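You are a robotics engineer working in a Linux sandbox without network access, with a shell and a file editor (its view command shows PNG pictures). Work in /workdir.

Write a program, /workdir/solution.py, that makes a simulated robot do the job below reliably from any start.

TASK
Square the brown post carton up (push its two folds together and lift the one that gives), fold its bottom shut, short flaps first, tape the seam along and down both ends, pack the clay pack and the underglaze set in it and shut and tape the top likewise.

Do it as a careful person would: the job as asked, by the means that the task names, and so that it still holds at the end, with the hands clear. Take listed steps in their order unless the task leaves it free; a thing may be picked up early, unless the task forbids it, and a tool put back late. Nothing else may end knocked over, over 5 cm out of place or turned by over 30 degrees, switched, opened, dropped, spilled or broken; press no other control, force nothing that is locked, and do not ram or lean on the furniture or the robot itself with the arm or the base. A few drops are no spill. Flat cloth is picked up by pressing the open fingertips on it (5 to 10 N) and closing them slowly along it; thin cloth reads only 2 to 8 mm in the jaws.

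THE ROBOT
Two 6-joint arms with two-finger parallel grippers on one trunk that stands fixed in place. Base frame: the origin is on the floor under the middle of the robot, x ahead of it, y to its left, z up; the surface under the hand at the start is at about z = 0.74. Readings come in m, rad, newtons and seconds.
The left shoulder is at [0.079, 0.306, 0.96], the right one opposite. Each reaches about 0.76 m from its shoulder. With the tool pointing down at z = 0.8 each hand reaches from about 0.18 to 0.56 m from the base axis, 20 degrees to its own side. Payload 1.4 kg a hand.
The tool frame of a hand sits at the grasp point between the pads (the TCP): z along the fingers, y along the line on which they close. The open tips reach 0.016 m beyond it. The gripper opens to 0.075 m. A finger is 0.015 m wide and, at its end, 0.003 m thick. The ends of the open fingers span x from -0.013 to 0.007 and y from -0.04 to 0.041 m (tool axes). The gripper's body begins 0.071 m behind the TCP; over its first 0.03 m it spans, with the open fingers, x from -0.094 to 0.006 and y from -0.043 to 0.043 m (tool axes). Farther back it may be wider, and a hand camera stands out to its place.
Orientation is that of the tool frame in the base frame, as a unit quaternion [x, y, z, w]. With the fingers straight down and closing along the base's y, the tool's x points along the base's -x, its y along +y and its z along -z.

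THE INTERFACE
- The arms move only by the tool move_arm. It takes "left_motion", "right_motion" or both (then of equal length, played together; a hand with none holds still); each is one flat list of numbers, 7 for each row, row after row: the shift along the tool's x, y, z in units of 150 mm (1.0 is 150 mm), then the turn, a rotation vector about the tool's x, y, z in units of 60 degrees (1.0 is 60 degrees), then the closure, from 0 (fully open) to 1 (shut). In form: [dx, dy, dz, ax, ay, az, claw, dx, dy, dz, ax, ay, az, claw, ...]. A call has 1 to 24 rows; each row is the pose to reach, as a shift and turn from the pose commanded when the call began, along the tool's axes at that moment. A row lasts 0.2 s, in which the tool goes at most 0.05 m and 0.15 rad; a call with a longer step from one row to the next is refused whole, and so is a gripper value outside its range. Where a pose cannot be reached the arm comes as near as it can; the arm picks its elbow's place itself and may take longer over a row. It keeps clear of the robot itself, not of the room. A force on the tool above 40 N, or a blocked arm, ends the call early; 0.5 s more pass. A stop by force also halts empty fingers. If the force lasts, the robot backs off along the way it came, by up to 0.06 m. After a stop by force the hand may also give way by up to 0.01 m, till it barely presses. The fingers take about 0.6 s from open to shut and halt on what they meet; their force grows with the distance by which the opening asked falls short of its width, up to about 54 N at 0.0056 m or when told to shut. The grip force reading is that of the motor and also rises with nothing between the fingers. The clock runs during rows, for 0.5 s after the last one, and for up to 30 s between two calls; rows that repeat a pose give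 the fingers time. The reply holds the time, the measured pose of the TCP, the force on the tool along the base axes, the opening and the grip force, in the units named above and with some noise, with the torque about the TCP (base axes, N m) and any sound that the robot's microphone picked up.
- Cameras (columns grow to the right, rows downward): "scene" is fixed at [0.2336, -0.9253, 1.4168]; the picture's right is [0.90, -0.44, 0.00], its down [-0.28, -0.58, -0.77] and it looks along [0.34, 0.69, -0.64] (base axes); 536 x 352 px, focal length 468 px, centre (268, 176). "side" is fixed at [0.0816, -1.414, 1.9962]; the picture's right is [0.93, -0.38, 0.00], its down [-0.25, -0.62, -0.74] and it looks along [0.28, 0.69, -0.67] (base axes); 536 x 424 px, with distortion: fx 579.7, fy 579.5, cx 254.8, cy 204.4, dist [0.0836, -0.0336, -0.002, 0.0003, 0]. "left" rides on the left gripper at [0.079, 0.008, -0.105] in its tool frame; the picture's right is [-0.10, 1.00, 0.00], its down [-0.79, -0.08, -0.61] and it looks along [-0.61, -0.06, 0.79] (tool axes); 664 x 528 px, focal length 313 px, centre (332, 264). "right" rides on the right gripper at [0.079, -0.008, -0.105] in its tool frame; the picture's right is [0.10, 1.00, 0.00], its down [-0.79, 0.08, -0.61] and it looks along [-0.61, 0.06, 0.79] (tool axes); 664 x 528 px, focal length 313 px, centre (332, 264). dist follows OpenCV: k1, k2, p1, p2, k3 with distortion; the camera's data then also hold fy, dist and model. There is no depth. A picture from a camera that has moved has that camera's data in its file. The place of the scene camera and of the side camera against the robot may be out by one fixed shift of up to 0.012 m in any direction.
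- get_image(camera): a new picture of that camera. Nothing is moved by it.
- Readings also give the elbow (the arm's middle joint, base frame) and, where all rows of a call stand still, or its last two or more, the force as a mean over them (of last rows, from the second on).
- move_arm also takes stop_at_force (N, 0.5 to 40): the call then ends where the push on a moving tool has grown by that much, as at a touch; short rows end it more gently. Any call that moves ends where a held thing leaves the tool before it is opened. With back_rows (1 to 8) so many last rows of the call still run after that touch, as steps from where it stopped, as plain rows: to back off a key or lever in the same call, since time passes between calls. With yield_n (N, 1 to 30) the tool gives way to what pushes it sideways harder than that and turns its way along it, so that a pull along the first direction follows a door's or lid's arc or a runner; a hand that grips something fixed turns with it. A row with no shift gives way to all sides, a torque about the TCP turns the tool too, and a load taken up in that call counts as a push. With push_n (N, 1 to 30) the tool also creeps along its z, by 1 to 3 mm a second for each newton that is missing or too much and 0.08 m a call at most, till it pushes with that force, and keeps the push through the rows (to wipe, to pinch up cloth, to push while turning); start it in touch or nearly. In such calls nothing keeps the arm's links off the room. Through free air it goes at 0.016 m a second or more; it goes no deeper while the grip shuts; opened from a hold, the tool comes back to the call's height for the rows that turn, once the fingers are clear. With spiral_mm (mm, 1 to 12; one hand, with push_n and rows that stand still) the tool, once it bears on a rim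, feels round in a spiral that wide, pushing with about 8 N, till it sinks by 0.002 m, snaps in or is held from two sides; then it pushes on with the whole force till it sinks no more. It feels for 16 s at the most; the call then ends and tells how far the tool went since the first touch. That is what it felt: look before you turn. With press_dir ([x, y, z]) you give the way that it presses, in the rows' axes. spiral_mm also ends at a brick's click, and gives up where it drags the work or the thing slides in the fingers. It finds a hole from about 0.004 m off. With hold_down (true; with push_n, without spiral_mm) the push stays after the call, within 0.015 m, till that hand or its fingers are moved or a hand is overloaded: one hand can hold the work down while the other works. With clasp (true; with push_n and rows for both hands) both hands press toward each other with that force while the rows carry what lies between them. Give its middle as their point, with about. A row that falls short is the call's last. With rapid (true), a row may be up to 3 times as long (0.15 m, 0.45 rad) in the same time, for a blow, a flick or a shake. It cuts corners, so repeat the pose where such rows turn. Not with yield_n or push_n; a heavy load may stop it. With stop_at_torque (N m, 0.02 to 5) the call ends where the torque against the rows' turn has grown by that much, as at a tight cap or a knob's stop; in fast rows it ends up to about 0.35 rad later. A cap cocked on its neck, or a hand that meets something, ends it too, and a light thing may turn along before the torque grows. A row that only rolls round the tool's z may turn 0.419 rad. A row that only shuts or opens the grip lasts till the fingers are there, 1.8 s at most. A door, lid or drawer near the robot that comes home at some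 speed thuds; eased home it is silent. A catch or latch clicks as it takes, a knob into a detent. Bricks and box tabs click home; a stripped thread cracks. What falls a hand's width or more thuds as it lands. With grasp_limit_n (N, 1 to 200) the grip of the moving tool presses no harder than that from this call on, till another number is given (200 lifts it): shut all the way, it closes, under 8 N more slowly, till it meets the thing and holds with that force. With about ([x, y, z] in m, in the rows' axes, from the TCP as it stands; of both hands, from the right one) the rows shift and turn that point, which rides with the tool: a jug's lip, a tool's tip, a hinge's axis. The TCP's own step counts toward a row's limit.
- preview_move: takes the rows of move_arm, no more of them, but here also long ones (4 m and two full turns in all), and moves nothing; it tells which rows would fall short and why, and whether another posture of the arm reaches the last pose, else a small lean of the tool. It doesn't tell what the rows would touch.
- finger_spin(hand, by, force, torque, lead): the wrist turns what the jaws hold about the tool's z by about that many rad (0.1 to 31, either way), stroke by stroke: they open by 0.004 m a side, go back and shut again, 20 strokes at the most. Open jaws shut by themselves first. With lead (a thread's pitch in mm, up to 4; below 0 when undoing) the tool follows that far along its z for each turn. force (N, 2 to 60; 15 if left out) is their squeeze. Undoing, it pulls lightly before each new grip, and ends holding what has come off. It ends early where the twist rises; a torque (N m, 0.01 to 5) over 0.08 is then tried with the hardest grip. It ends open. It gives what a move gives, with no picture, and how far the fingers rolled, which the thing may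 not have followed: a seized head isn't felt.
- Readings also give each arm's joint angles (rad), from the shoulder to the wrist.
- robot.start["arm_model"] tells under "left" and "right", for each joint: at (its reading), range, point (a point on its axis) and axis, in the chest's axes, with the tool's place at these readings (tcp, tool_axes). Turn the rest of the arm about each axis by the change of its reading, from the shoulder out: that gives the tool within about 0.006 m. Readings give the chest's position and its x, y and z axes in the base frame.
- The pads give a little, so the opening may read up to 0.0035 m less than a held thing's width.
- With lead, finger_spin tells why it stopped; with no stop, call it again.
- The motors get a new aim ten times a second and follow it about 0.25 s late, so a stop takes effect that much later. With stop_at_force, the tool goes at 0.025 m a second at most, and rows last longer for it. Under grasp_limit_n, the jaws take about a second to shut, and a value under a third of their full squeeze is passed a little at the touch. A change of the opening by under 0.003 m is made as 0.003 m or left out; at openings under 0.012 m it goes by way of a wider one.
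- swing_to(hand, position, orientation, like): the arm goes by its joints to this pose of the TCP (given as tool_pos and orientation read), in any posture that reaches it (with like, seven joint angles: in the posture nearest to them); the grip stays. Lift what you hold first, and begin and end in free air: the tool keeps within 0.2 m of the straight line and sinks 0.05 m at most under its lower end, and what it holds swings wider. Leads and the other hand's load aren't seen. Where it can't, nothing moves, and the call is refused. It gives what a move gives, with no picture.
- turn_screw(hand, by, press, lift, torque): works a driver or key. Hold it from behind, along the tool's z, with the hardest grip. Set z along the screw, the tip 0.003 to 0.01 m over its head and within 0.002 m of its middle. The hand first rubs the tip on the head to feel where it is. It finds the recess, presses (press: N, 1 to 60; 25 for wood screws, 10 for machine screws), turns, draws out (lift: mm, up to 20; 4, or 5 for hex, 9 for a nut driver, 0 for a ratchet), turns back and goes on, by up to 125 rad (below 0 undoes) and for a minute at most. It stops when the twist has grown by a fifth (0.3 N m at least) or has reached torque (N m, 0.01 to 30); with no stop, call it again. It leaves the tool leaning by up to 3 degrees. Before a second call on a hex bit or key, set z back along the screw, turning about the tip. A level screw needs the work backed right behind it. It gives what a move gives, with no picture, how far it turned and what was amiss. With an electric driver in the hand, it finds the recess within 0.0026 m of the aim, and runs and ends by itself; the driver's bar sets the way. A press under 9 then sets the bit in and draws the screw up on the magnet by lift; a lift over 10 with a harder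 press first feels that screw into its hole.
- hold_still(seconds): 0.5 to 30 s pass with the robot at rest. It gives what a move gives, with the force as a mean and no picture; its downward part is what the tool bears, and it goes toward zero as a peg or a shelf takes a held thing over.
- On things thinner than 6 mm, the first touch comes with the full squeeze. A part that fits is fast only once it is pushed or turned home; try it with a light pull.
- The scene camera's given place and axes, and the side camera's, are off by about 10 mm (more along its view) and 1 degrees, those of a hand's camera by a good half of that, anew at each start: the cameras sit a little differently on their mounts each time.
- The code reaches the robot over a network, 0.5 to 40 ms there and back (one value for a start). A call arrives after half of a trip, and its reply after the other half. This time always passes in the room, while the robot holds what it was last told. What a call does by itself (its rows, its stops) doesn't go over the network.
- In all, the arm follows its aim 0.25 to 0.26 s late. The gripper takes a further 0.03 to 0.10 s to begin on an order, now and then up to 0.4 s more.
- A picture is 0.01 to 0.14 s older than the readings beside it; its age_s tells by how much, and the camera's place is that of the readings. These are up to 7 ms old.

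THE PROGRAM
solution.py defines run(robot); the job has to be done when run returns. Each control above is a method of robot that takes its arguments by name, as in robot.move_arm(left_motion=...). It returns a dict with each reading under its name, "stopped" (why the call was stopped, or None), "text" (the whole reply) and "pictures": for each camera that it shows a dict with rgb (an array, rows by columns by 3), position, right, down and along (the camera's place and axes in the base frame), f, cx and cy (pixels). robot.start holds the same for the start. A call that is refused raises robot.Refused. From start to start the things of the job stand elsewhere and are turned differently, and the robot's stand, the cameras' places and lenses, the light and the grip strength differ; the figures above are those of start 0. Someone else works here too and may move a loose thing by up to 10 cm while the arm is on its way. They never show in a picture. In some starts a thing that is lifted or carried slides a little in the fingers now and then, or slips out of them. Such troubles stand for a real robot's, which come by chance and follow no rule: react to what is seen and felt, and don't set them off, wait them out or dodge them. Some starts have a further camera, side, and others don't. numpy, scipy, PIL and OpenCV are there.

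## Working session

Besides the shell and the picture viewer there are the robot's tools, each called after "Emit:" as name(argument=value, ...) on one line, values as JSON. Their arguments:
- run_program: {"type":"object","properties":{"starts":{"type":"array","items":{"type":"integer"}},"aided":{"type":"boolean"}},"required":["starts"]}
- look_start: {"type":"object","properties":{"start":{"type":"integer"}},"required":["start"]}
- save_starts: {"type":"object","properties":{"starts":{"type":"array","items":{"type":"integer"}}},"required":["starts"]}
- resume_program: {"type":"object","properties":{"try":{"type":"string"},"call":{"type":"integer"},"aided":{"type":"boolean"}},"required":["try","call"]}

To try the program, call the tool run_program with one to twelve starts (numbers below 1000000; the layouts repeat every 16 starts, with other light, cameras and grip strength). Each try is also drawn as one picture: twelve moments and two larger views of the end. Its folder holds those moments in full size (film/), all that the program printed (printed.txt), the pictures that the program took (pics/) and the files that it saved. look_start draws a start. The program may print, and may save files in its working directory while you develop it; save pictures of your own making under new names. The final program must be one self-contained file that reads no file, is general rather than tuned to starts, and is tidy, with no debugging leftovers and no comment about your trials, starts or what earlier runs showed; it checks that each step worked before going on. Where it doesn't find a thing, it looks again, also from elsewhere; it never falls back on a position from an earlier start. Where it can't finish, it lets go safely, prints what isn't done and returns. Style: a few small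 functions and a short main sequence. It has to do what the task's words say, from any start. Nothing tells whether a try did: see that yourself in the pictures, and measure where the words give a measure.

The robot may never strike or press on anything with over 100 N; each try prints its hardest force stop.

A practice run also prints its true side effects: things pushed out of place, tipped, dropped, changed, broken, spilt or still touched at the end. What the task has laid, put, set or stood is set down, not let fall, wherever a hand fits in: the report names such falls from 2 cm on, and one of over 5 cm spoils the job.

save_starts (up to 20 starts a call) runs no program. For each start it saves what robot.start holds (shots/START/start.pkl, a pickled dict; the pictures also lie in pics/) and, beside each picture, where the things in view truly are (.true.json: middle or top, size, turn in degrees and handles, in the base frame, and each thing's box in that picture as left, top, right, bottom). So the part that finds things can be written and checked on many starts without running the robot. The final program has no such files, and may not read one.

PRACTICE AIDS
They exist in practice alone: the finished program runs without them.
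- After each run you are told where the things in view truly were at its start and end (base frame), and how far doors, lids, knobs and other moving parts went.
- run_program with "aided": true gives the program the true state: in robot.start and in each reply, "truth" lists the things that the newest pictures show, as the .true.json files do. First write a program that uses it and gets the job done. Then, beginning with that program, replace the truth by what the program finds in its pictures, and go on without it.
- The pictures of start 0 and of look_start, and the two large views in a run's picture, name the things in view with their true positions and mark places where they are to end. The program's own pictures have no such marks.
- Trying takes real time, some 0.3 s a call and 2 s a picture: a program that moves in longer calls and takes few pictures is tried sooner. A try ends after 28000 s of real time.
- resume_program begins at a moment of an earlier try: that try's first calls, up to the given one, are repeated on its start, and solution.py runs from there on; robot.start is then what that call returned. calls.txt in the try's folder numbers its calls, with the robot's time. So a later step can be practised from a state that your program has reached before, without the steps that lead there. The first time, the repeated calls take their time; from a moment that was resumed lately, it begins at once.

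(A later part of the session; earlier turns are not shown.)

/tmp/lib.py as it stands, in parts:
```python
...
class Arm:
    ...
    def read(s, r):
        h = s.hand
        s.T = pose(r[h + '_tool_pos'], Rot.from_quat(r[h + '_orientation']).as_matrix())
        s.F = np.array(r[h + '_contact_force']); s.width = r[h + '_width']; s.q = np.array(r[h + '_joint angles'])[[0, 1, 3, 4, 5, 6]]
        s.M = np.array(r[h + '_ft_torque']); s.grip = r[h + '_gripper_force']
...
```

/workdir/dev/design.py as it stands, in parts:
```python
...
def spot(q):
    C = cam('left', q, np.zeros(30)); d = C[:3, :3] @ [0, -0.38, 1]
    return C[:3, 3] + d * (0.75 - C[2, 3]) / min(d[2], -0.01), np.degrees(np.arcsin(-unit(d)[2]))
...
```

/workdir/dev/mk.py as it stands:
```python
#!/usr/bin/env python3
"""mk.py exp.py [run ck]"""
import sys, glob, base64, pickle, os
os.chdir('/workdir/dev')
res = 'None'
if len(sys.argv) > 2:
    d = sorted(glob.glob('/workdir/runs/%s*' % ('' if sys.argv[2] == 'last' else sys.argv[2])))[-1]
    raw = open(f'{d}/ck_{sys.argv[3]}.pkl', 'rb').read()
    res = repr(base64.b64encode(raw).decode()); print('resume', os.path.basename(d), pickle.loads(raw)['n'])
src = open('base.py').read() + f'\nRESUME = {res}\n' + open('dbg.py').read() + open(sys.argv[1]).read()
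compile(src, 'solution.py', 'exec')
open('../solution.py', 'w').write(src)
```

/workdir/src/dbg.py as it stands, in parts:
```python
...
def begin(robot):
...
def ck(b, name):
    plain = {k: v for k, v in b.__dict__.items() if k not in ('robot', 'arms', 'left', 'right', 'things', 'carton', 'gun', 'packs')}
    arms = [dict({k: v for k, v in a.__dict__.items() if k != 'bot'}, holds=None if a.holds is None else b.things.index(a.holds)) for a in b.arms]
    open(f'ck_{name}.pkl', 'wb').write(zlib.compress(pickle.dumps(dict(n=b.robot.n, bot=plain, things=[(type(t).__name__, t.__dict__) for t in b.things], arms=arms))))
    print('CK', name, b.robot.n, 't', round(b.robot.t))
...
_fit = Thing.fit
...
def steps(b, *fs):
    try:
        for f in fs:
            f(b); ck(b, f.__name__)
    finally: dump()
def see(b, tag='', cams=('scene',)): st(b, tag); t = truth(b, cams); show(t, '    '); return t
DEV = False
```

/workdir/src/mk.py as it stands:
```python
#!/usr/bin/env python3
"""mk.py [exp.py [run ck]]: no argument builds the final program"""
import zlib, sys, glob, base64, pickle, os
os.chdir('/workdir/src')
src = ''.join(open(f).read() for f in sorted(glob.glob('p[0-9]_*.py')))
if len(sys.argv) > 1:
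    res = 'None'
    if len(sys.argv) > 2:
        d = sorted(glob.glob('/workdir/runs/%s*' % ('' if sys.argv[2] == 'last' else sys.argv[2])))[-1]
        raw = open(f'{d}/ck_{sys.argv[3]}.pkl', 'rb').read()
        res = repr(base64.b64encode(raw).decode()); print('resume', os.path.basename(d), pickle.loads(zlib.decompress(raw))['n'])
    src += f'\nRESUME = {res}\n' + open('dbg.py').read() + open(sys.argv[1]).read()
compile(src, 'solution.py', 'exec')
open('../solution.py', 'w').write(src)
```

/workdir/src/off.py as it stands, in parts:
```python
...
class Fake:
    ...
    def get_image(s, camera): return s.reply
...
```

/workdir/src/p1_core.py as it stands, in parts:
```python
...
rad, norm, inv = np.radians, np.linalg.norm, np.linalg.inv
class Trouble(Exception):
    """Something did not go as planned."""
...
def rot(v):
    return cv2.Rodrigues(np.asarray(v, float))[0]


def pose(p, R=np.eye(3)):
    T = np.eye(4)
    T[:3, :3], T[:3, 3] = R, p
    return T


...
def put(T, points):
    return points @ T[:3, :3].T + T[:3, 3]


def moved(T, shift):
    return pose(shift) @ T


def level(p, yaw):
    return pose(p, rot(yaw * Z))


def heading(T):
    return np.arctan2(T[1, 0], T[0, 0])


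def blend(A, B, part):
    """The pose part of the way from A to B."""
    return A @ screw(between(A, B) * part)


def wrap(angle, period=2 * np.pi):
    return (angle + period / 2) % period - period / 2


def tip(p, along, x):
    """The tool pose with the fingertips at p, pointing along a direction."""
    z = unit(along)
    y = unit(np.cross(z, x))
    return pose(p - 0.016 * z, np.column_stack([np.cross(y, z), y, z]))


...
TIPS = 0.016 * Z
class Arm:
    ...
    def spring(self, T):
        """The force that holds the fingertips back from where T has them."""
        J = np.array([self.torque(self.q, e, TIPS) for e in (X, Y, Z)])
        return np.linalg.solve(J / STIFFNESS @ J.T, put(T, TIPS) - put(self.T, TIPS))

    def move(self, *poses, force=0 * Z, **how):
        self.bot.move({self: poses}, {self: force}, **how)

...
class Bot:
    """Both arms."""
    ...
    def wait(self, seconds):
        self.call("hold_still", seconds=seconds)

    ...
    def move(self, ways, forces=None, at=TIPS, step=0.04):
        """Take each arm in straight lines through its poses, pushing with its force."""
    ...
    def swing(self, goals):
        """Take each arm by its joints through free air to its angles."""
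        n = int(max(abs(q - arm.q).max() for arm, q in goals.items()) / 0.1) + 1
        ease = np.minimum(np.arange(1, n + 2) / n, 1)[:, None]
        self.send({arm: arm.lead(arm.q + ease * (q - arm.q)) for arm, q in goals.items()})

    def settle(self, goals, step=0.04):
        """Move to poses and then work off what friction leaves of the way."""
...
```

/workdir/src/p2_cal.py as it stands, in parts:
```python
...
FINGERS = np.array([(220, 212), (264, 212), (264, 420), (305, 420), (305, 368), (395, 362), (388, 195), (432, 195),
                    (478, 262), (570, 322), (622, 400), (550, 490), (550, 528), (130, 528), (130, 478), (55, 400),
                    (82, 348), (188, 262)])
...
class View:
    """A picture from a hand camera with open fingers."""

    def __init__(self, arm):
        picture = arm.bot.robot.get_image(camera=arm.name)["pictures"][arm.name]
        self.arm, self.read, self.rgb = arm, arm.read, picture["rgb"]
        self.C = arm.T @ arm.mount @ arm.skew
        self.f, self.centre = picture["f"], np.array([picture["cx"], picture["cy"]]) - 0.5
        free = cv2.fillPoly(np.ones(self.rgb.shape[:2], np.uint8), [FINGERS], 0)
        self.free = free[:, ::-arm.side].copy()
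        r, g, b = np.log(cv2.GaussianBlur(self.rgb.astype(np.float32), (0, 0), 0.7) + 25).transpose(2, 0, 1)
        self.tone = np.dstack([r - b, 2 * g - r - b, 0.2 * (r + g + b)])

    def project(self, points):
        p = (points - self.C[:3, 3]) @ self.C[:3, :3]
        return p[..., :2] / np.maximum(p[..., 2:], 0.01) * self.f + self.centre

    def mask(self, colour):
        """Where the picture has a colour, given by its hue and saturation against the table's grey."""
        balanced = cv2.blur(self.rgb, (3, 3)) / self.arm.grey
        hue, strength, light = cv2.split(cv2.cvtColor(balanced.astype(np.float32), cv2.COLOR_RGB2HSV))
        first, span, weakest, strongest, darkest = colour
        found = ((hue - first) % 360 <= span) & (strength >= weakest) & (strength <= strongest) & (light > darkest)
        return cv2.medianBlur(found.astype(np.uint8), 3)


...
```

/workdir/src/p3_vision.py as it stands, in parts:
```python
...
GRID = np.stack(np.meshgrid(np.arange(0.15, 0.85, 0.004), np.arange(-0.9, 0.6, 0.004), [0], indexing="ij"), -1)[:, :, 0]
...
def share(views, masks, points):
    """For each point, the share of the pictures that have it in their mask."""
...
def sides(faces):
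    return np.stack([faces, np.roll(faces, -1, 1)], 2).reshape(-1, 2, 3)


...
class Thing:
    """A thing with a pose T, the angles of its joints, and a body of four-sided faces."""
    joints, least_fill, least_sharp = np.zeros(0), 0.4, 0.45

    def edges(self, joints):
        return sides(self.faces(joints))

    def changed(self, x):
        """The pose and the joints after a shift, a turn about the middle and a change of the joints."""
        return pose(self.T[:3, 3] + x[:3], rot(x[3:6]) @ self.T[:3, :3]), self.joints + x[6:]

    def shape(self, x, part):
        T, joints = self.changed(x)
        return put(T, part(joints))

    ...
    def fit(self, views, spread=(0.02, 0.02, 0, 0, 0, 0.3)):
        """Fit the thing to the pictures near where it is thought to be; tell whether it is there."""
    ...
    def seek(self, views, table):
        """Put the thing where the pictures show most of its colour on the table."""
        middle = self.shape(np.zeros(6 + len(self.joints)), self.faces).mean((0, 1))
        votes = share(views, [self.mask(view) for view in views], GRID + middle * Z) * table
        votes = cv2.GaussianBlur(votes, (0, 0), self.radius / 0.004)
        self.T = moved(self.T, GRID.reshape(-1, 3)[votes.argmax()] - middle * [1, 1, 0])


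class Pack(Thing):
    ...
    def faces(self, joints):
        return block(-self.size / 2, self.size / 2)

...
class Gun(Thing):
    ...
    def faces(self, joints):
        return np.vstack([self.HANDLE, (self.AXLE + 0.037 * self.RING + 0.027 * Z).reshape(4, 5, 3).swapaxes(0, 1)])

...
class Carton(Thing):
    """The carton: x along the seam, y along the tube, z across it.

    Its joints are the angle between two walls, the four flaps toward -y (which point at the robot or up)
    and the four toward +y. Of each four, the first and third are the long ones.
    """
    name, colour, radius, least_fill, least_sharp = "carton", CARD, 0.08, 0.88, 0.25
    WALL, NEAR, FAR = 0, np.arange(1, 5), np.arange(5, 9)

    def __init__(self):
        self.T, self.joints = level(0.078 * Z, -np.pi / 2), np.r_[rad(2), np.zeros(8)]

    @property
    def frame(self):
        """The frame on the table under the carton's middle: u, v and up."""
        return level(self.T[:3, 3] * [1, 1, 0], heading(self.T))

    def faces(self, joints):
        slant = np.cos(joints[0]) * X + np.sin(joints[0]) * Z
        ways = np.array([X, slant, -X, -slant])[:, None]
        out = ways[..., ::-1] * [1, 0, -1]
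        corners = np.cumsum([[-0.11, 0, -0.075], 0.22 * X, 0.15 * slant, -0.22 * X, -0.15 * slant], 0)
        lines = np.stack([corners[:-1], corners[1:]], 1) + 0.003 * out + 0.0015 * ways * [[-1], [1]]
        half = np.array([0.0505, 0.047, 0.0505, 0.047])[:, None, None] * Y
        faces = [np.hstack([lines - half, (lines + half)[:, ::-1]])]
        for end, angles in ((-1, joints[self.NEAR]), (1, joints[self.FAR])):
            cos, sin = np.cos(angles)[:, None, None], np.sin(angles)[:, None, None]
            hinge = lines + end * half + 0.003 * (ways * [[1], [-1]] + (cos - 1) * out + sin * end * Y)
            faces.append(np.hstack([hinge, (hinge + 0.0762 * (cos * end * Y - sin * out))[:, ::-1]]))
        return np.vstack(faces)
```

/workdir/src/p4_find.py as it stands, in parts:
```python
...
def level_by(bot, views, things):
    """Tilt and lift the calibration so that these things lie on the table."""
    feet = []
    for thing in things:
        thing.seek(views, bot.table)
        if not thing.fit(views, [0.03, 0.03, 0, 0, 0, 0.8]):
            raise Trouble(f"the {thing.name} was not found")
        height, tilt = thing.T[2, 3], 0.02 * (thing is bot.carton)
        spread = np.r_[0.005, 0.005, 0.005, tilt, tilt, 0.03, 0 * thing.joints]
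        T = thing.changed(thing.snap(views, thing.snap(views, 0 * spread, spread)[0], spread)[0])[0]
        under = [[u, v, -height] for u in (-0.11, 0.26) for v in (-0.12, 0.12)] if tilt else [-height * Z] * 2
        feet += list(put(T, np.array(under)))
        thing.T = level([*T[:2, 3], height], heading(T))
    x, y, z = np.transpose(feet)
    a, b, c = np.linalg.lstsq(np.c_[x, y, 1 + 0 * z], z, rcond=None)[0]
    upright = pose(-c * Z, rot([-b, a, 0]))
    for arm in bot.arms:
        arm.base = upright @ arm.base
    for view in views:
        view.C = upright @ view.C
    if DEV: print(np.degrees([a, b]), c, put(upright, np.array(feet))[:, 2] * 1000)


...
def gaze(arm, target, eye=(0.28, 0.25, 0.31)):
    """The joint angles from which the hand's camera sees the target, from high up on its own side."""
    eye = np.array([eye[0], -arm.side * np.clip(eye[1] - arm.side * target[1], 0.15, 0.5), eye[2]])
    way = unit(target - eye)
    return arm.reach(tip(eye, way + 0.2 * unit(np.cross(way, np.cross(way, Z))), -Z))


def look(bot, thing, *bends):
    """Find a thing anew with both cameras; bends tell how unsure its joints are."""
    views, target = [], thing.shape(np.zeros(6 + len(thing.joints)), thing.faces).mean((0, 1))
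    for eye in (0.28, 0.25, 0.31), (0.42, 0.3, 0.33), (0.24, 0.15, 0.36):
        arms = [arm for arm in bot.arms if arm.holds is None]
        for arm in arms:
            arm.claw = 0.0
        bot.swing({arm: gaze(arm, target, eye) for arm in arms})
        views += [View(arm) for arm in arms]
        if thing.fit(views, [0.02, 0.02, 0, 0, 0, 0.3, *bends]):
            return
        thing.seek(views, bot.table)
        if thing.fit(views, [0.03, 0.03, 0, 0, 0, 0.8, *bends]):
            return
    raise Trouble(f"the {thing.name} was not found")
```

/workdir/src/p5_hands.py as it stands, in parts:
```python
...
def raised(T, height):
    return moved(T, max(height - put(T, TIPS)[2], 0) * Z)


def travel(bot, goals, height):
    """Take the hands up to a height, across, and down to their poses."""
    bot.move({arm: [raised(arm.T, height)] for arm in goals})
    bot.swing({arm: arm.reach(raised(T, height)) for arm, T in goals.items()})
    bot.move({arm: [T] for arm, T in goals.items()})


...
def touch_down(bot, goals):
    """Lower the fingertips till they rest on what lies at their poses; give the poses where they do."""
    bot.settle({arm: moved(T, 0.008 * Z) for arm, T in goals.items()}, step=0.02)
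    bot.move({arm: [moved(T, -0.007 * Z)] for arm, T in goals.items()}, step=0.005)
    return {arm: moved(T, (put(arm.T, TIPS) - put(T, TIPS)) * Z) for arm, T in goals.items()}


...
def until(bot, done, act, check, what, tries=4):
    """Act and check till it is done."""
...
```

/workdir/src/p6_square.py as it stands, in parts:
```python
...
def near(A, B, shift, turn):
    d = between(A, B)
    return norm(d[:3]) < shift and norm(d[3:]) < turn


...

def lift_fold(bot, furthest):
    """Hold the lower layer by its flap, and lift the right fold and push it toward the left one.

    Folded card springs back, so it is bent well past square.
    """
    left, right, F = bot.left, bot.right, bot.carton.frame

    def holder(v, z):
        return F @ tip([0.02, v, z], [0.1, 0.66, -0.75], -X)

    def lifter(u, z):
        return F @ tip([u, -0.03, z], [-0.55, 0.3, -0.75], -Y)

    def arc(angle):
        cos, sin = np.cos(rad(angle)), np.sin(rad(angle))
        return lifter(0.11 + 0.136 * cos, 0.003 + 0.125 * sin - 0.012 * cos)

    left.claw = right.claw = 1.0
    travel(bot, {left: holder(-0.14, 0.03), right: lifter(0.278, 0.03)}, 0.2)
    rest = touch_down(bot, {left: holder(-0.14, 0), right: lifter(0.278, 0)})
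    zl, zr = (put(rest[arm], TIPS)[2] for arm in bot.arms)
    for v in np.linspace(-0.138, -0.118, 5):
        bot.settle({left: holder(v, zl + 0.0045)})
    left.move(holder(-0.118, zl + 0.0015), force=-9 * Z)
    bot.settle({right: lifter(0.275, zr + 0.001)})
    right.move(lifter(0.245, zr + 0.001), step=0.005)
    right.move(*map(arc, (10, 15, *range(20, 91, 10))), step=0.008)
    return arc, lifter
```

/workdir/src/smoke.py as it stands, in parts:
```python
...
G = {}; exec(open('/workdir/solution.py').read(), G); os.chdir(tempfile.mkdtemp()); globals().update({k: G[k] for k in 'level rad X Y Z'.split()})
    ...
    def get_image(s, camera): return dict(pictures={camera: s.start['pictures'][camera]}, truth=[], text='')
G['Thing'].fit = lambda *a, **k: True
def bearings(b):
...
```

```bash
cd /workdir/src; python3 - <<'E'
import re
s=open('p3_vision.py').read()
s=s.replace("np.zeros(0), 0.4, 0.45","np.zeros(0), 0.4, 0.35")
s=s.replace('''    Its joints are the angle between two walls, the four flaps toward -y (which point at the robot or up)
    and the four toward +y. Of each four, the first and third are the long ones.''','''    Its joints are the angle between two walls, the four bottom flaps (toward -y) and the four top flaps.
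    Of each four, the first and third are the long ones.''')
s=s.replace("WALL, NEAR, FAR","WALL, BOTTOM, TOP").replace("self.NEAR","self.BOTTOM").replace("self.FAR","self.TOP")
s=s.replace('''        """The frame on the table under the carton's middle: u, v and up."""
        return level(self.T[:3, 3] * [1, 1, 0], heading(self.T))
''','''        """The frame of u, v and up, on the table under the carton."""
        return level(self.T[:3, 3] * [1, 1, 0], wrap(heading(self.T) + np.pi / 2, np.pi) - np.pi / 2)

    @property
    def lid(self):
        """The same axes, in the middle of the standing carton's upper face."""
        return level(put(self.T, 0.075 * np.cos(self.joints[0]) * X) + 0.0535 * Z, heading(self.frame))

    @property
    def upper(self):
        """The joints of the flaps that point up."""
        return self.TOP if self.T[2, 1] > 0 else self.BOTTOM

    def rested(self, T):
        """The pose let down onto the table."""
        return moved(T, -put(T, self.faces(self.joints))[..., 2].min() * Z)
''')
open('p3_vision.py','w').write(s)

s=open('p2_cal.py').read()
s=s.replace('''"""A picture from a hand camera with open fingers."""''','''"""A picture from a hand camera."""''')
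s=s.replace('''[FINGERS], 0)''','''[FINGERS if arm.claw == 0 else cv2.convexHull(FINGERS)], 0)''')
open('p2_cal.py','w').write(s)

s=open('p4_find.py').read()
s=s.replace('''    if DEV: print(np.degrees([a, b]), c, put(upright, np.array(feet))[:, 2] * 1000)
''','')
i=s.index('def look(')
s=s[:i]+'''def look(bot, thing, bends=(), guesses=()):
    """Find a thing anew with the free hands' cameras; bends tell how unsure its joints are."""
    views, guesses = [], guesses or [thing.T]
    arms = [arm for arm in bot.arms if arm.holds is None]
    for arm in arms:
        arm.claw = 0.0
    for eye in (0.28, 0.25, 0.31), (0.42, 0.3, 0.33), (0.24, 0.15, 0.36):
        bot.swing({arm: gaze(arm, thing.middle, eye) for arm in arms})
        views += [View(arm) for arm in arms]
        for thing.T in guesses:
            if thing.fit(views, [0.02, 0.02, 0, 0, 0, 0.3, *bends]):
                return views
        for thing.T in guesses:
            thing.seek(views, bot.table)
            if thing.fit(views, [0.03, 0.03, 0, 0, 0, 0.8, *bends]):
                return views
    raise Trouble(f"the {thing.name} was not found")
'''
open('p4_find.py','w').write(s)

s=open('p3_vision.py').read()
s=s.replace('''    def edges(self, joints):
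        return sides(self.faces(joints))

    def changed''','''    @property
    def middle(self):
        return put(self.T, self.faces(self.joints)).mean((0, 1))

    def edges(self, joints):
        return sides(self.faces(joints))

    def changed''')
s=s.replace('''        middle = self.shape(np.zeros(6 + len(self.joints)), self.faces).mean((0, 1))
        votes = share(views, [self.mask(view) for view in views], GRID + middle * Z) * table''','''        votes = share(views, [self.mask(view) for view in views], GRID + self.middle * Z) * table''')
s=s.replace("- middle * [1, 1, 0])","- self.middle * [1, 1, 0])")
open('p3_vision.py','w').write(s)

s=open('p6_square.py').read()
i=s.index('def lift_fold(')
s=s[:i]+'''def lift_fold(bot, furthest, seconds):
    """Hold the left fold's layer down by its flap, lift the right fold and push it toward the left one."""
    left, right, F = bot.left, bot.right, bot.carton.frame

    def holder(v, z):
        return F @ tip([0.02, v, z], [0.1, 0.66, -0.75], -X)

    def lifter(u, z):
        return F @ tip([u, -0.025, z], [-0.55, 0.3, -0.75], -Y)

    def arc(angle):
        return lifter(0.11 + 0.13 * np.cos(angle) + 0.005 * np.sin(angle), 0.003 + 0.125 * np.sin(angle) - 0.01 * np.cos(angle))

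    left.claw = right.claw = 1.0
    travel(bot, {left: holder(-0.14, 0.03), right: lifter(0.278, 0.03)}, 0.22)
    rest = touch_down(bot, {left: holder(-0.14, 0), right: lifter(0.278, 0)})
    zl, zr = (put(rest[arm], TIPS)[2] for arm in bot.arms)
    for v in np.linspace(-0.138, -0.118, 5):
        bot.settle({left: holder(v, zl + 0.0045)})
    left.move(holder(-0.118, zl + 0.0015), force=-9 * Z)
    bot.settle({right: lifter(0.275, zr + 0.001)})
    right.move(lifter(0.245, zr + 0.001), step=0.005)
    way = [arc(angle) for angle in np.linspace(rad(10), furthest, 14)]
    right.move(*way, step=0.01)
    see(bot, 'over')
    bot.wait(seconds)
    right.move(*way[:4:-1], lifter(0.28, 0.12), step=0.02)
    left.move(holder(-0.125, 0.015), holder(-0.18, 0.06), step=0.015)
    bot.move({arm: [raised(arm.T, 0.24)] for arm in bot.arms})


def square_up(bot):
    """Open the carton into a tube. Folded card springs back, so it is bent well past square."""
    carton, furthest = bot.carton, rad(138)

    def bend():
        nonlocal furthest
        if carton.joints[carton.WALL] > rad(60):
            furthest = min(furthest + rad(89) - carton.joints[carton.WALL], rad(155))
        lift_fold(bot, furthest, 20)
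        carton.joints[carton.WALL] = rad(85)

    until(bot, lambda: carton.joints[carton.WALL] > rad(86), bend, lambda: look(bot, carton, [0.6]), "squaring the carton up", 6)
'''
open('p6_square.py','w').write(s)
E
cat > p7_fold.py <<'E'


# ---------------------------------------------------------------- turning over and folding

def work_spot(bot, y=-0.08):
    return level([max(0.44, bot.front + 0.1), y, 0], -np.pi / 2)


def carry(bot, spot, turn):
    """Clasp the carton by its two end walls, tip it away from the robot by an angle and set it down."""
    carton = bot.carton
    toward_flaps = -0.025 if carton.T[2, 2] < -0.5 else 0.025 * (carton.T[2, 1] > 0.5)
    lean = pose(0 * Z, rot(-rad(15 if turn else 60) * X))
    start = level(put(carton.T, abs(toward_flaps) * Y), heading(carton.frame)) @ lean
    high = [moved(spot, 0.17 * Z) @ lean @ pose(0 * Z, rot(-angle * X)) for angle in np.linspace(0, turn, 7)]
    hold = inv(start) @ carton.T
    landed = carton.rested(high[-1] @ hold)
    end = landed @ inv(hold)

    def hands(frames, gap=0.113):
        return {arm: [F @ tip(arm.side * gap * X, [-0.82 * arm.side, 0.57, 0], -Y) for F in frames] for arm in bot.arms}

    squeeze = {arm: -8 * arm.side * (start[:3, 0] + spot[:3, 0]) / 2 for arm in bot.arms}
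    bot.left.claw = bot.right.claw = 0.3
    travel(bot, {arm: T for arm, (T,) in hands([start], 0.16).items()}, 0.26)
    bot.settle({arm: T for arm, (T,) in hands([start], 0.122).items()}, step=0.015)
    bot.move(hands([start]), squeeze, step=0.005)
    see(bot, 'clasp')
    carton.T = landed
    bot.move(hands([moved(start, 0.03 * Z), *high, moved(end, 0.015 * Z)]), squeeze, step=0.012)
    see(bot, 'turned')
    bot.move(hands([moved(end, -0.002 * Z)]), squeeze, step=0.004)
    bot.move(hands([end], 0.12), step=0.004)
    bot.move(hands([end, moved(end, 0.15 * Z)], 0.17), step=0.02)


def tip_over(bot, spot):
    """Turn the carton a quarter over, and see that it stands at the spot."""
    carton = bot.carton
    before = carton.T
    after = carton.rested(carton.frame @ pose(0 * Z, rot(-np.pi / 2 * X)) @ inv(carton.frame) @ before)
    tipped = lambda: carton.T[2, :3] @ after[2, :3] > 0.9
    until(bot, lambda: tipped() and near(carton.frame, spot, 0.04, rad(10)),
          lambda: carry(bot, spot, 0 if tipped() else np.pi / 2),
          lambda: look(bot, carton, [0.05], [carton.T, before]), "tipping the carton over")


def fold_short(bot):
    """Fold both short flaps in, and press them far into the carton so that they stay."""
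    F = bot.carton.lid

    def hands(*points):
        return {arm: [F @ tip([arm.side * (0.11 - inward), 0, up], [-arm.side * np.cos(pitch), 0, -np.sin(pitch)], -Z)
                      for inward, up, pitch in points] for arm in bot.arms}

    arc = [(0.06 * np.sin(a) - 0.008 * np.cos(a), 0.003 + 0.06 * np.cos(a) + 0.008 * np.sin(a), rad(38) + 0.2 * a)
           for a in rad(np.arange(-30, 91, 15))]
    plunge = (0.04, -0.045, rad(68)), (0.035, -0.068, rad(68))
    bot.left.claw = bot.right.claw = 0.2
    travel(bot, {arm: T for arm, (T,) in hands((-0.06, 0.06, rad(35))).items()}, F[2, 3] + 0.12)
    bot.move(hands(*arc), step=0.012)
    see(bot, 'short 90')
    bot.move(hands(*plunge), step=0.012)
    see(bot, 'short in')
    bot.wait(20)
    bot.move(hands(plunge[0], (0.04, 0.04, rad(68)), (-0.03, 0.13, rad(50))), step=0.02)
    bot.carton.joints[bot.carton.upper[1::2]] = rad(88)


def fold_long(bot):
    """Fold both long flaps down at once, so that their pushes cancel."""
    F = bot.carton.lid

    def hands(out, up):
        return {arm: F @ tip([0.003 * arm.side, out * arm.side, up], [-0.7 * arm.side, 0.15, -0.75], -Z) for arm in bot.arms}

    bot.left.claw = bot.right.claw = 1.0
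    travel(bot, hands(0.11, 0.07), F[2, 3] + 0.13)
    bot.settle(hands(0.09, 0.07), step=0.015)
    forces = {arm: -2 * arm.side * F[:3, 1] for arm in bot.arms}
    for a in rad(np.arange(10, 91, 10)):
        goals = hands(0.078 - 0.06 * np.sin(a), 0.01 + 0.06 * np.cos(a))
        bot.move({arm: [T] for arm, T in goals.items()}, forces, step=0.012)
        for arm, T in goals.items():
            more = forces[arm] + 0.7 * arm.spring(T)
            forces[arm] = more * min(1, 14 / norm(more))
    see(bot, 'long')
    bot.wait(15)
    bot.move({arm: [hands(0.04, 0.06)[arm], hands(0.06, 0.13)[arm]] for arm in bot.arms}, step=0.012)
    bot.carton.joints[bot.carton.upper[::2]] = rad(48)


def bends(carton, flaps):
    spread = np.r_[0.05, np.zeros(8)]
    spread[flaps] = 0.4
    return spread


def shut_flaps(bot):
    carton = bot.carton
    short, long = carton.upper[1::2], carton.upper[::2]
    until(bot, lambda: carton.joints[short].min() > rad(70), lambda: fold_short(bot),
          lambda: look(bot, carton, bends(carton, short)), "folding the short flaps")
    ck(bot, 'short')
    until(bot, lambda: carton.joints[long].min() > rad(36), lambda: fold_long(bot),
          lambda: look(bot, carton, bends(carton, long)), "folding the long flaps")
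E
cat > x3.py <<'E'
def stand(b): tip_over(b, work_spot(b))
def run(robot):
    b = begin(robot)
    steps(b, get_bearings, make_room, square_up, stand, shut_flaps)
E
python3 mk.py x3.py && LAY=4 python3 smoke.py | grep -v "^fit\|true" | cut -c1-200
```

```text
CK bearings 1 t 3
CK make_room 48 t 61
over L [358 -65 -50] F[0 0 0] R [478 -83  94] F[ 0 -1  1]
     
over L [358 -65 -50] F[0 0 0] R [478 -77  88] F[ 0 -1  1]
     
over L [358 -65 -50] F[0 0 0] R [478 -72  81] F[ 0 -1  1]
     
over L [358 -65 -50] F[0 0 0] R [478 -66  74] F[ 0 -1  1]
     
over L [358 -65 -50] F[0 0 0] R [478 -62  67] F[ 0 -1  1]
     
over L [358 -65 -50] F[0 0 0] R [478 -61  65] F[ 0 -1  1]
     Traceback (most recent call last):
  File "/workdir/src/smoke.py", line 36, in <module>
    f = Fake(); G['run'](f); print('smoke ok', round(f.r['time']))
                ~~~~~~~~^^^
  File "<string>", line 1121, in run
  File "<string>", line 1114, in steps
  File "<string>", line 917, in square_up
  File "<string>", line 824, in until
Trouble: squaring the carton up did not work
```

```bash
cd /workdir/src; wc -l p*.py; python3 - <<'E'
s=open('smoke.py').read()
s=s.replace("G['Thing'].fit = lambda *a, **k: True","""def _fit(s, *a, **k):
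    if len(s.joints) and s.joints[0] > 1: s.joints[0] = np.pi / 2
    return True
G['Thing'].fit = _fit
G['see'] = lambda *a, **k: None""")
open('smoke.py','w').write(s)
E
LAY=4 python3 smoke.py | grep -v "^fit\|true" | cut -c1-200
```

```text
  276 p1_core.py
  112 p2_cal.py
  237 p3_vision.py
   76 p4_find.py
  123 p5_hands.py
   93 p6_square.py
  106 p7_fold.py
 1023 total
CK bearings 1 t 3
CK make_room 48 t 61
CK square_up 70 t 117
CK stand 85 t 151
CK short 95 t 188
CK shut_flaps 113 t 222
smoke ok 222
```

Emit:
run_program(starts=[4], aided=true)

```text
start 4: the program crashed; ended at 393 s after 222 calls; force stops 0; side effects: none; picture: runs/041_start4/film.png
truly, at the start (base frame, m): brown post carton middle [0.503, -0.067, 0.742], turned -91.0 degrees; clay pack middle [0.441, 0.291, 0.757], turned -136.0 degrees; brown post carton inside top [0.459, -0.066, 0.818], turned -91.0 degrees; underglaze set middle [0.432, 0.163, 0.758], turned 16.0 degrees; red tape gun middle [0.511, -0.511, 0.769], turned 27.0 degrees; brown post carton left bottom flap middle [0.419, -0.03, 0.748], turned to 0.0 degrees (shut 90.0, open 0.0); brown post carton front bottom flap middle [0.415, -0.065, 0.742], turned to 0.0 degrees (shut 90.0, open 0.0); brown post carton left wall middle [0.504, -0.032, 0.748], turned to 2.0 degrees (shut 90.0, open 0.0); brown post carton right bottom flap middle [0.414, -0.25, 0.744], turned to -0.0 degrees (shut 90.0, open 0.0); brown post carton back bottom flap middle [0.411, -0.215, 0.751], turned to 0.0 degrees (shut 90.0, open 0.0); brown post carton right wall middle [0.499, -0.252, 0.744], turned to 2.0 degrees (shut 90.0, open 0.0); brown post carton left top flap middle [0.589, -0.034, 0.748], turned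 to 0.0 degrees (shut 90.0, open 0.0); brown post carton back wall middle [0.5, -0.217, 0.751], turned to 178.0 degrees (shut 90.0, open 0.0); brown post carton front top flap middle [0.592, -0.069, 0.742], turned to 0.0 degrees (shut 90.0, open 0.0); cloths class drawer middle [0.434, -0.892, 1.005], slid to 0.0 (shut 0.0, open 0.176); kidneys class drawer middle [0.434, -0.892, 0.897], slid to 0.0 (shut 0.0, open 0.176)
truly, at the end (base frame, m): brown post carton middle [0.419, -0.041, 0.742], turned -92.0 degrees; clay pack middle [0.502, 0.359, 0.757], turned 180.0 degrees; brown post carton inside top [0.374, -0.04, 0.818], turned -92.0 degrees; underglaze set middle [0.374, 0.36, 0.758], turned 0.0 degrees; brown post carton left bottom flap middle [0.337, 0.073, 0.819], turned to -0.4 degrees (shut 90.0, open 0.0); brown post carton back bottom flap middle [0.33, -0.039, 0.895], turned to 0.1 degrees (shut 90.0, open 0.0); brown post carton left wall middle [0.422, 0.07, 0.819], turned to 89.8 degrees (shut 90.0, open 0.0); brown post carton back wall middle [0.419, -0.042, 0.895], turned to 90.2 degrees (shut 90.0, open 0.0); brown post carton right bottom flap middle [0.33, -0.151, 0.818], turned to -0.0 degrees (shut 90.0, open 0.0); brown post carton right wall middle [0.415, -0.153, 0.819], turned to 89.8 degrees (shut 90.0, open 0.0); brown post carton left top flap middle [0.507, 0.067, 0.819], turned to 0.6 degrees (shut 90.0, open 0.0); brown post carton back top flap middle [0.507, -0.044, 0.895], turned to 1.4 degrees (shut 90.0, open 0.0); brown post carton right top flap middle [0.5, -0.156, 0.818], turned to -0.0 degrees (shut 90.0, open 0.0); brown post carton front bottom flap middle [0.33, -0.039, 0.742], turned to 0.9 degrees (shut 90.0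, open 0.0); red tape gun middle [0.511, -0.511, 0.769], turned 27.0 degrees
truly, parts that move: brown post carton left bottom flap turns from 90 (shut) to 0 (open) degrees: 0 at the start, -0.4 to 0 on the way, -0.4 at the end; brown post carton front bottom flap turns from 90 (shut) to 0 (open) degrees: 0 at the start, -0.1 to 1 on the way, 0.9 at the end; brown post carton left wall turns from 90 (shut) to 0 (open) degrees: 2 at the start, 2 to 133.3 on the way, 89.8 at the end; brown post carton right bottom flap turns from 90 (shut) to 0 (open) degrees: -0 at the start, -0 to -0 on the way, -0 at the end; brown post carton back bottom flap turns from 90 (shut) to 0 (open) degrees: 0 at the start, 0 to 0.1 on the way, 0.1 at the end; brown post carton right wall turns from 90 (shut) to 0 (open) degrees: 2 at the start, 2 to 133.3 on the way, 89.8 at the end; brown post carton left top flap turns from 90 (shut) to 0 (open) degrees: 0 at the start, 0 to 0.6 on the way, 0.6 at the end; brown post carton back wall turns from 90 (shut) to 0 (open) degrees: 178 at the start, 46.7 to 178 on the way, 90.2 at the end
-18   0] y -88.0 [87  0  0  0  0  0  0  0  0]
    true bb=0 fb=1 lb=-0 rb=-0 bt=2 ft=1 lt=0 rt=-0 lw=90 | [0.417, -0.031, 0.742] y-88 t0 
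fit 203 carton 0 f0.88 s0.25 [442 -48 127] y-90 err [-51 -17 125] y -88.0 [87  0  0  0  0  0  0  0  0]
    true bb=0 fb=1 lb=-0 rb=-0 bt=2 ft=1 lt=0 rt=-0 lw=90 | [0.417, -0.031, 0.742] y-88 t0 
fit 203 carton 1 f0.96 s0.52 [414 -27  78] y-87 err [-3  4  0] y -88.0 [88  0  0  0  0  0  0  0  0]
    true bb=0 fb=1 lb=-0 rb=-0 bt=2 ft=1 lt=0 rt=-0 lw=90 | [0.417, -0.031, 0.742] y-88 t0 
clasp L [410  87  79] F[ 0 11 -2] R [ 416 -139   78] F[  0 -10  -2]
     bb=0 fb=1 lb=-0 rb=-0 bt=2 ft=1 lt=0 rt=-0 lw=88 | [0.422, -0.026, 0.742] y-89 t0 
turned L [436  11 172] F[0 1 4] R [ 439 -173  164] F[-1 -3  5]
     bb=0 fb=1 lb=-0 rb=-0 bt=1 ft=2 lt=0 rt=-0 lw=80 | [0.422, -0.044, 0.744] y-90 t2 
fit 222 carton 0 f0.89 s0.23 [440 -80 127] y-90 err [-55 -39 125] y -92.0 [88  0  0  0  0  0  0  0  0]
    true bb=0 fb=1 lb=-0 rb=-0 bt=1 lt=1 rt=-0 lw=90 | [0.419, -0.041, 0.742] y-92 t0 
fit 222 carton 1 f0.97 s0.53 [416 -38  78] y-93 err [-3  3  0] y -92.0 [90  0  0  0  0  0  0  0  0]
    true bb=0 fb=1 lb=-0 rb=-0 bt=1 lt=1 rt=-0 lw=90 | [0.419, -0.041, 0.742] y-92 t0 
Traceback (most recent call last):
  File "solution.py", line 1121, in run
    steps(b, get_bearings, make_room, square_up, stand, shut_flaps)
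    ~~~~~^^^^^^^^^^^^^^^^^^^^^^^^^^^^^^^^^^^^^^^^^^^^^^^^^^^^^^^^^^
  File "solution.py", line 1114, in steps
    f(b); ck(b, f.__name__)
    ~^^^
  File "solution.py", line 1118, in stand
    def stand(b): tip_over(b, work_spot(b))
                  ~~~~~~~~^^^^^^^^^^^^^^^^^
  File "solution.py", line 960, in tip_over
    until(bot, lambda: tipped() and near(carton.frame, spot, 0.04, rad(10)),
    ~~~~~^^^^^^^^^^^^^^^^^^^^^^^^^^^^^^^^^^^^^^^^^^^^^^^^^^^^^^^^^^^^^^^^^^^
  File "solution.py", line 824, in until
    raise Trouble(f"{what} did not work")
<run_path>.Trouble: tipping the carton over did not work
```

```bash
cd /workdir/runs; cut -c1-160 041*/printed.txt | head -50
```

```text
CK get_bearings 36 t 39
fit 40 clay p 1 f0.94 s0.49 [438 294  17] y45 err [-3  3  0] y -136.0 
fit 64 clay p 1 f0.85 s0.72 [501 363  17] y-4 err [-1  4  0] y 180.0 
fit 68 underg 1 f0.98 s0.66 [430 164  18] y16 err [-2  1  0] y 16.0 
fit 90 underg 1 f0.90 s0.86 [372 364  18] y-0 err [-2  4  0] y 0.0 
fit 93 carton 1 f0.92 s0.57 [503 -65  78] y-91 err [0 2 0] y -91.0 [2 0 0 0 0 0 0 0 0]
    true bb=0 fb=0 lb=0 rb=-0 lw=2 | [0.503, -0.067, 0.742] y-91 t0 
fit 110 carton 1 f0.92 s0.57 [476 -65  78] y-91 err [-1  3  0] y -91.0 [2 0 0 0 0 0 0 0 0]
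    true bb=0 fb=0 lb=0 rb=-0 lw=2 | [0.477, -0.068, 0.742] y-91 t0 
CK make_room 110 t 161
over L [354 -75   3] F[-1  1 12] R [451 -84  93] F[ 0 -1  2]
     bb=0 fb=-0 lb=-0 rb=-0 bt=0 ft=0 lt=0 rt=-0 lw=133 | [0.483, -0.055, 0.742] y-89 t0 
fit 145 carton 1 f0.96 s0.57 [483 -49  78] y-88 err [0 6 0] y -89.0 [89  0  0  0  0  0  0  0  0]
    true bb=0 fb=-0 lb=-0 rb=-0 bt=0 lt=0 rt=-0 lw=90 | [0.483, -0.055, 0.742] y-89 t0 
CK square_up 145 t 228
clasp L [476  63  78] F[-1  9  2] R [ 482 -161   78] F[ -1 -10   3]
     bb=0 fb=-0 lb=-0 rb=-0 bt=0 ft=0 lt=0 rt=-0 lw=90 | [0.486, -0.053, 0.742] y-90 t0 
turned L [434   9 169] F[-1  0  4] R [ 436 -174  157] F[ 0 -2  3]
     bb=0 fb=1 lb=-0 rb=-0 bt=0 ft=2 lt=0 rt=-0 lw=76 | [0.406, -0.035, 0.743] y-88 t1 
fit 165 carton 0 f0.88 s0.20 [440 -80 127] y-90 err [-43 -46 125] y -87.0 [89  0  0  0  0  0  0  0  0]
    true bb=0 fb=0 lb=-0 rb=-0 bt=2 ft=1 lt=0 rt=-0 lw=90 | [0.406, -0.034, 0.742] y-87 t0 
fit 165 carton 1 f0.97 s0.44 [403 -29  78] y-89 err [-3  5  0] y -87.0 [88  0  0  0  0  0  0  0  0]
    true bb=0 fb=0 lb=-0 rb=-0 bt=2 ft=1 lt=0 rt=-0 lw=90 | [0.406, -0.034, 0.742] y-87 t0 
clasp L [404  86  80] F[ 0 11  0] R [ 399 -141   79] F[  0 -11  -1]
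     bb=0 fb=0 lb=-0 rb=-0 bt=2 ft=1 lt=0 rt=-0 lw=89 | [0.409, -0.029, 0.742] y-90 t0 
turned L [435  11 171] F[-1  1  4] R [ 438 -172  161] F[-3 -2  5]
     bb=0 fb=1 lb=-0 rb=-0 bt=1 ft=2 lt=0 rt=-0 lw=78 | [0.418, -0.039, 0.743] y-88 t2 
fit 185 carton 0 f0.88 s0.25 [440 -80 127] y-90 err [-54 -43 125] y -88.0 [88  0  0  0  0  0  0  0  0]
    true bb=0 fb=1 lb=-0 rb=-0 bt=2 ft=1 lt=0 rt=-0 lw=90 | [0.418, -0.037, 0.742] y-88 t0 
fit 185 carton 0 f0.83 s0.29 [483 -49  78] y-88 err [ 65 -12   0] y -88.0 [88  0  0  0  0  0  0  0  0]
    true bb=0 fb=1 lb=-0 rb=-0 bt=2 ft=1 lt=0 rt=-0 lw=90 | [0.418, -0.037, 0.742] y-88 t0 
fit 185 carton 0 f0.88 s0.25 [446 -53 127] y-90 err [-48 -16 125] y -88.0 [88  0  0  0  0  0  0  0  0]
    true bb=0 fb=1 lb=-0 rb=-0 bt=2 ft=1 lt=0 rt=-0 lw=90 | [0.418, -0.037, 0.742] y-88 t0 
fit 185 carton 1 f0.96 s0.49 [416 -31  78] y-87 err [-2  6  0] y -88.0 [87  0  0  0  0  0  0  0  0]
    true bb=0 fb=1 lb=-0 rb=-0 bt=2 ft=1 lt=0 rt=-0 lw=90 | [0.418, -0.037, 0.742] y-88 t0 
clasp L [410  82  80] F[ 0 10  0] R [ 419 -144   78] F[  1 -11  -2]
     bb=0 fb=1 lb=-0 rb=-0 bt=2 ft=1 lt=0 rt=-0 lw=87 | [0.422, -0.03, 0.742] y-88 t0 
turned L [435  11 170] F[0 1 5] R [ 437 -174  158] F[ 0 -2  3]
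     bb=0 fb=1 lb=-0 rb=-0 bt=1 ft=2 lt=0 rt=-0 lw=76 | [0.417, -0.033, 0.743] y-88 t2 
fit 203 carton 0 f0.88 s0.24 [440 -80 127] y-90 err [-53 -49 125] y -88.0 [87  0  0  0  0  0  0  0  0]
    true bb=0 fb=1 lb=-0 rb=-0 bt=2 ft=1 lt=0 rt=-0 lw=90 | [0.417, -0.031, 0.742] y-88 t0 
fit 203 carton 0 f0.94 s0.18 [483 -49  78] y-88 err [ 66 -18   0] y -88.0 [87  0  0  0  0  0  0  0  0]
    true bb=0 fb=1 lb=-0 rb=-0 bt=2 ft=1 lt=0 rt=-0 lw=90 | [0.417, -0.031, 0.742] y-88 t0 
fit 203 carton 0 f0.88 s0.25 [442 -48 127] y-90 err [-51 -17 125] y -88.0 [87  0  0  0  0  0  0  0  0]
    true bb=0 fb=1 lb=-0 rb=-0 bt=2 ft=1 lt=0 rt=-0 lw=90 | [0.417, -0.031, 0.742] y-88 t0 
fit 203 carton 1 f0.96 s0.52 [414 -27  78] y-87 err [-3  4  0] y -88.0 [88  0  0  0  0  0  0  0  0]
    true bb=0 fb=1 lb=-0 rb=-0 bt=2 ft=1 lt=0 rt=-0 lw=90 | [0.417, -0.031, 0.742] y-88 t0 
clasp L [410  87  79] F[ 0 11 -2] R [ 416 -139   78] F[  0 -10  -2]
     bb=0 fb=1 lb=-0 rb=-0 bt=2 ft=1 lt=0 rt=-0 lw=88 | [0.422, -0.026, 0.742] y-89 t0 
turned L [436  11 172] F[0 1 4] R [ 439 -173  164] F[-1 -3  5]
```

View /workdir/runs/041_start4/film.png

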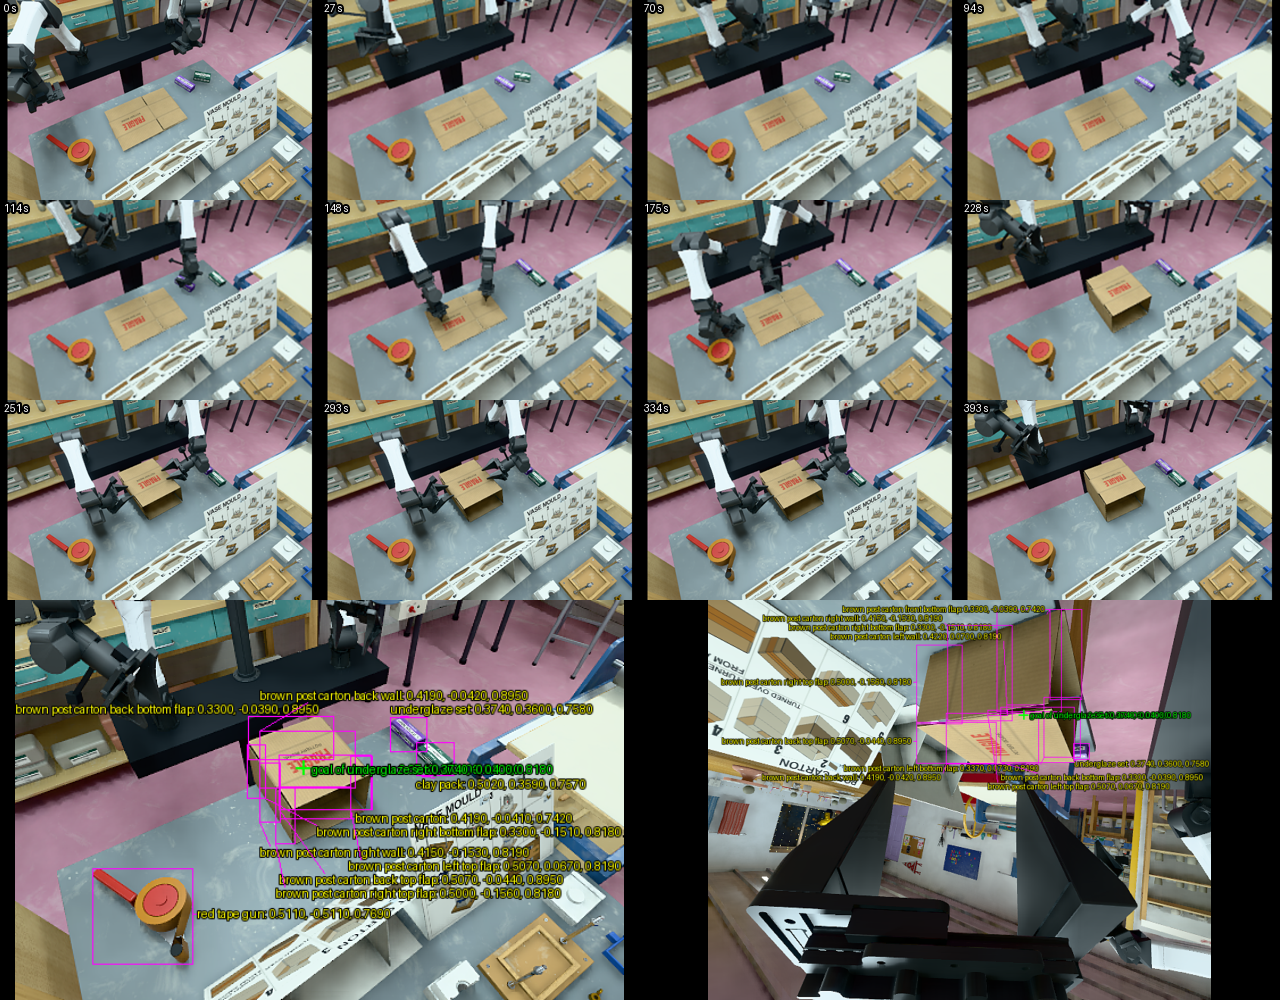

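```bash
cd /workdir/src; cat > x4.py <<'E'
def run(robot):
    b = begin(robot); mv = Bot.move; state = dict(k=0)
    def slow(s, ways, forces=None, **k):
        n = len(next(iter(ways.values())))
        if n > 5:
            for i in range(4):
                now = {a: a.T for a in ways}
                for part in ((0.5, 1) if i else (0.33, 0.66, 1)):
                    mv(s, {a: [blend(now[a], w[i], part)] for a, w in ways.items()}, forces, **k); see(s, f'{i} {part}', ('scene',))
                    if i < 2: s.robot.get_image(camera='left')
            raise SystemExit
        mv(s, ways, forces, **k)
    Bot.move = slow
    try: carry(b, work_spot(b), np.pi / 2)
    except SystemExit: pass
E
python3 mk.py x4.py 041 square_up
```

```text
resume 041_start4 145
```

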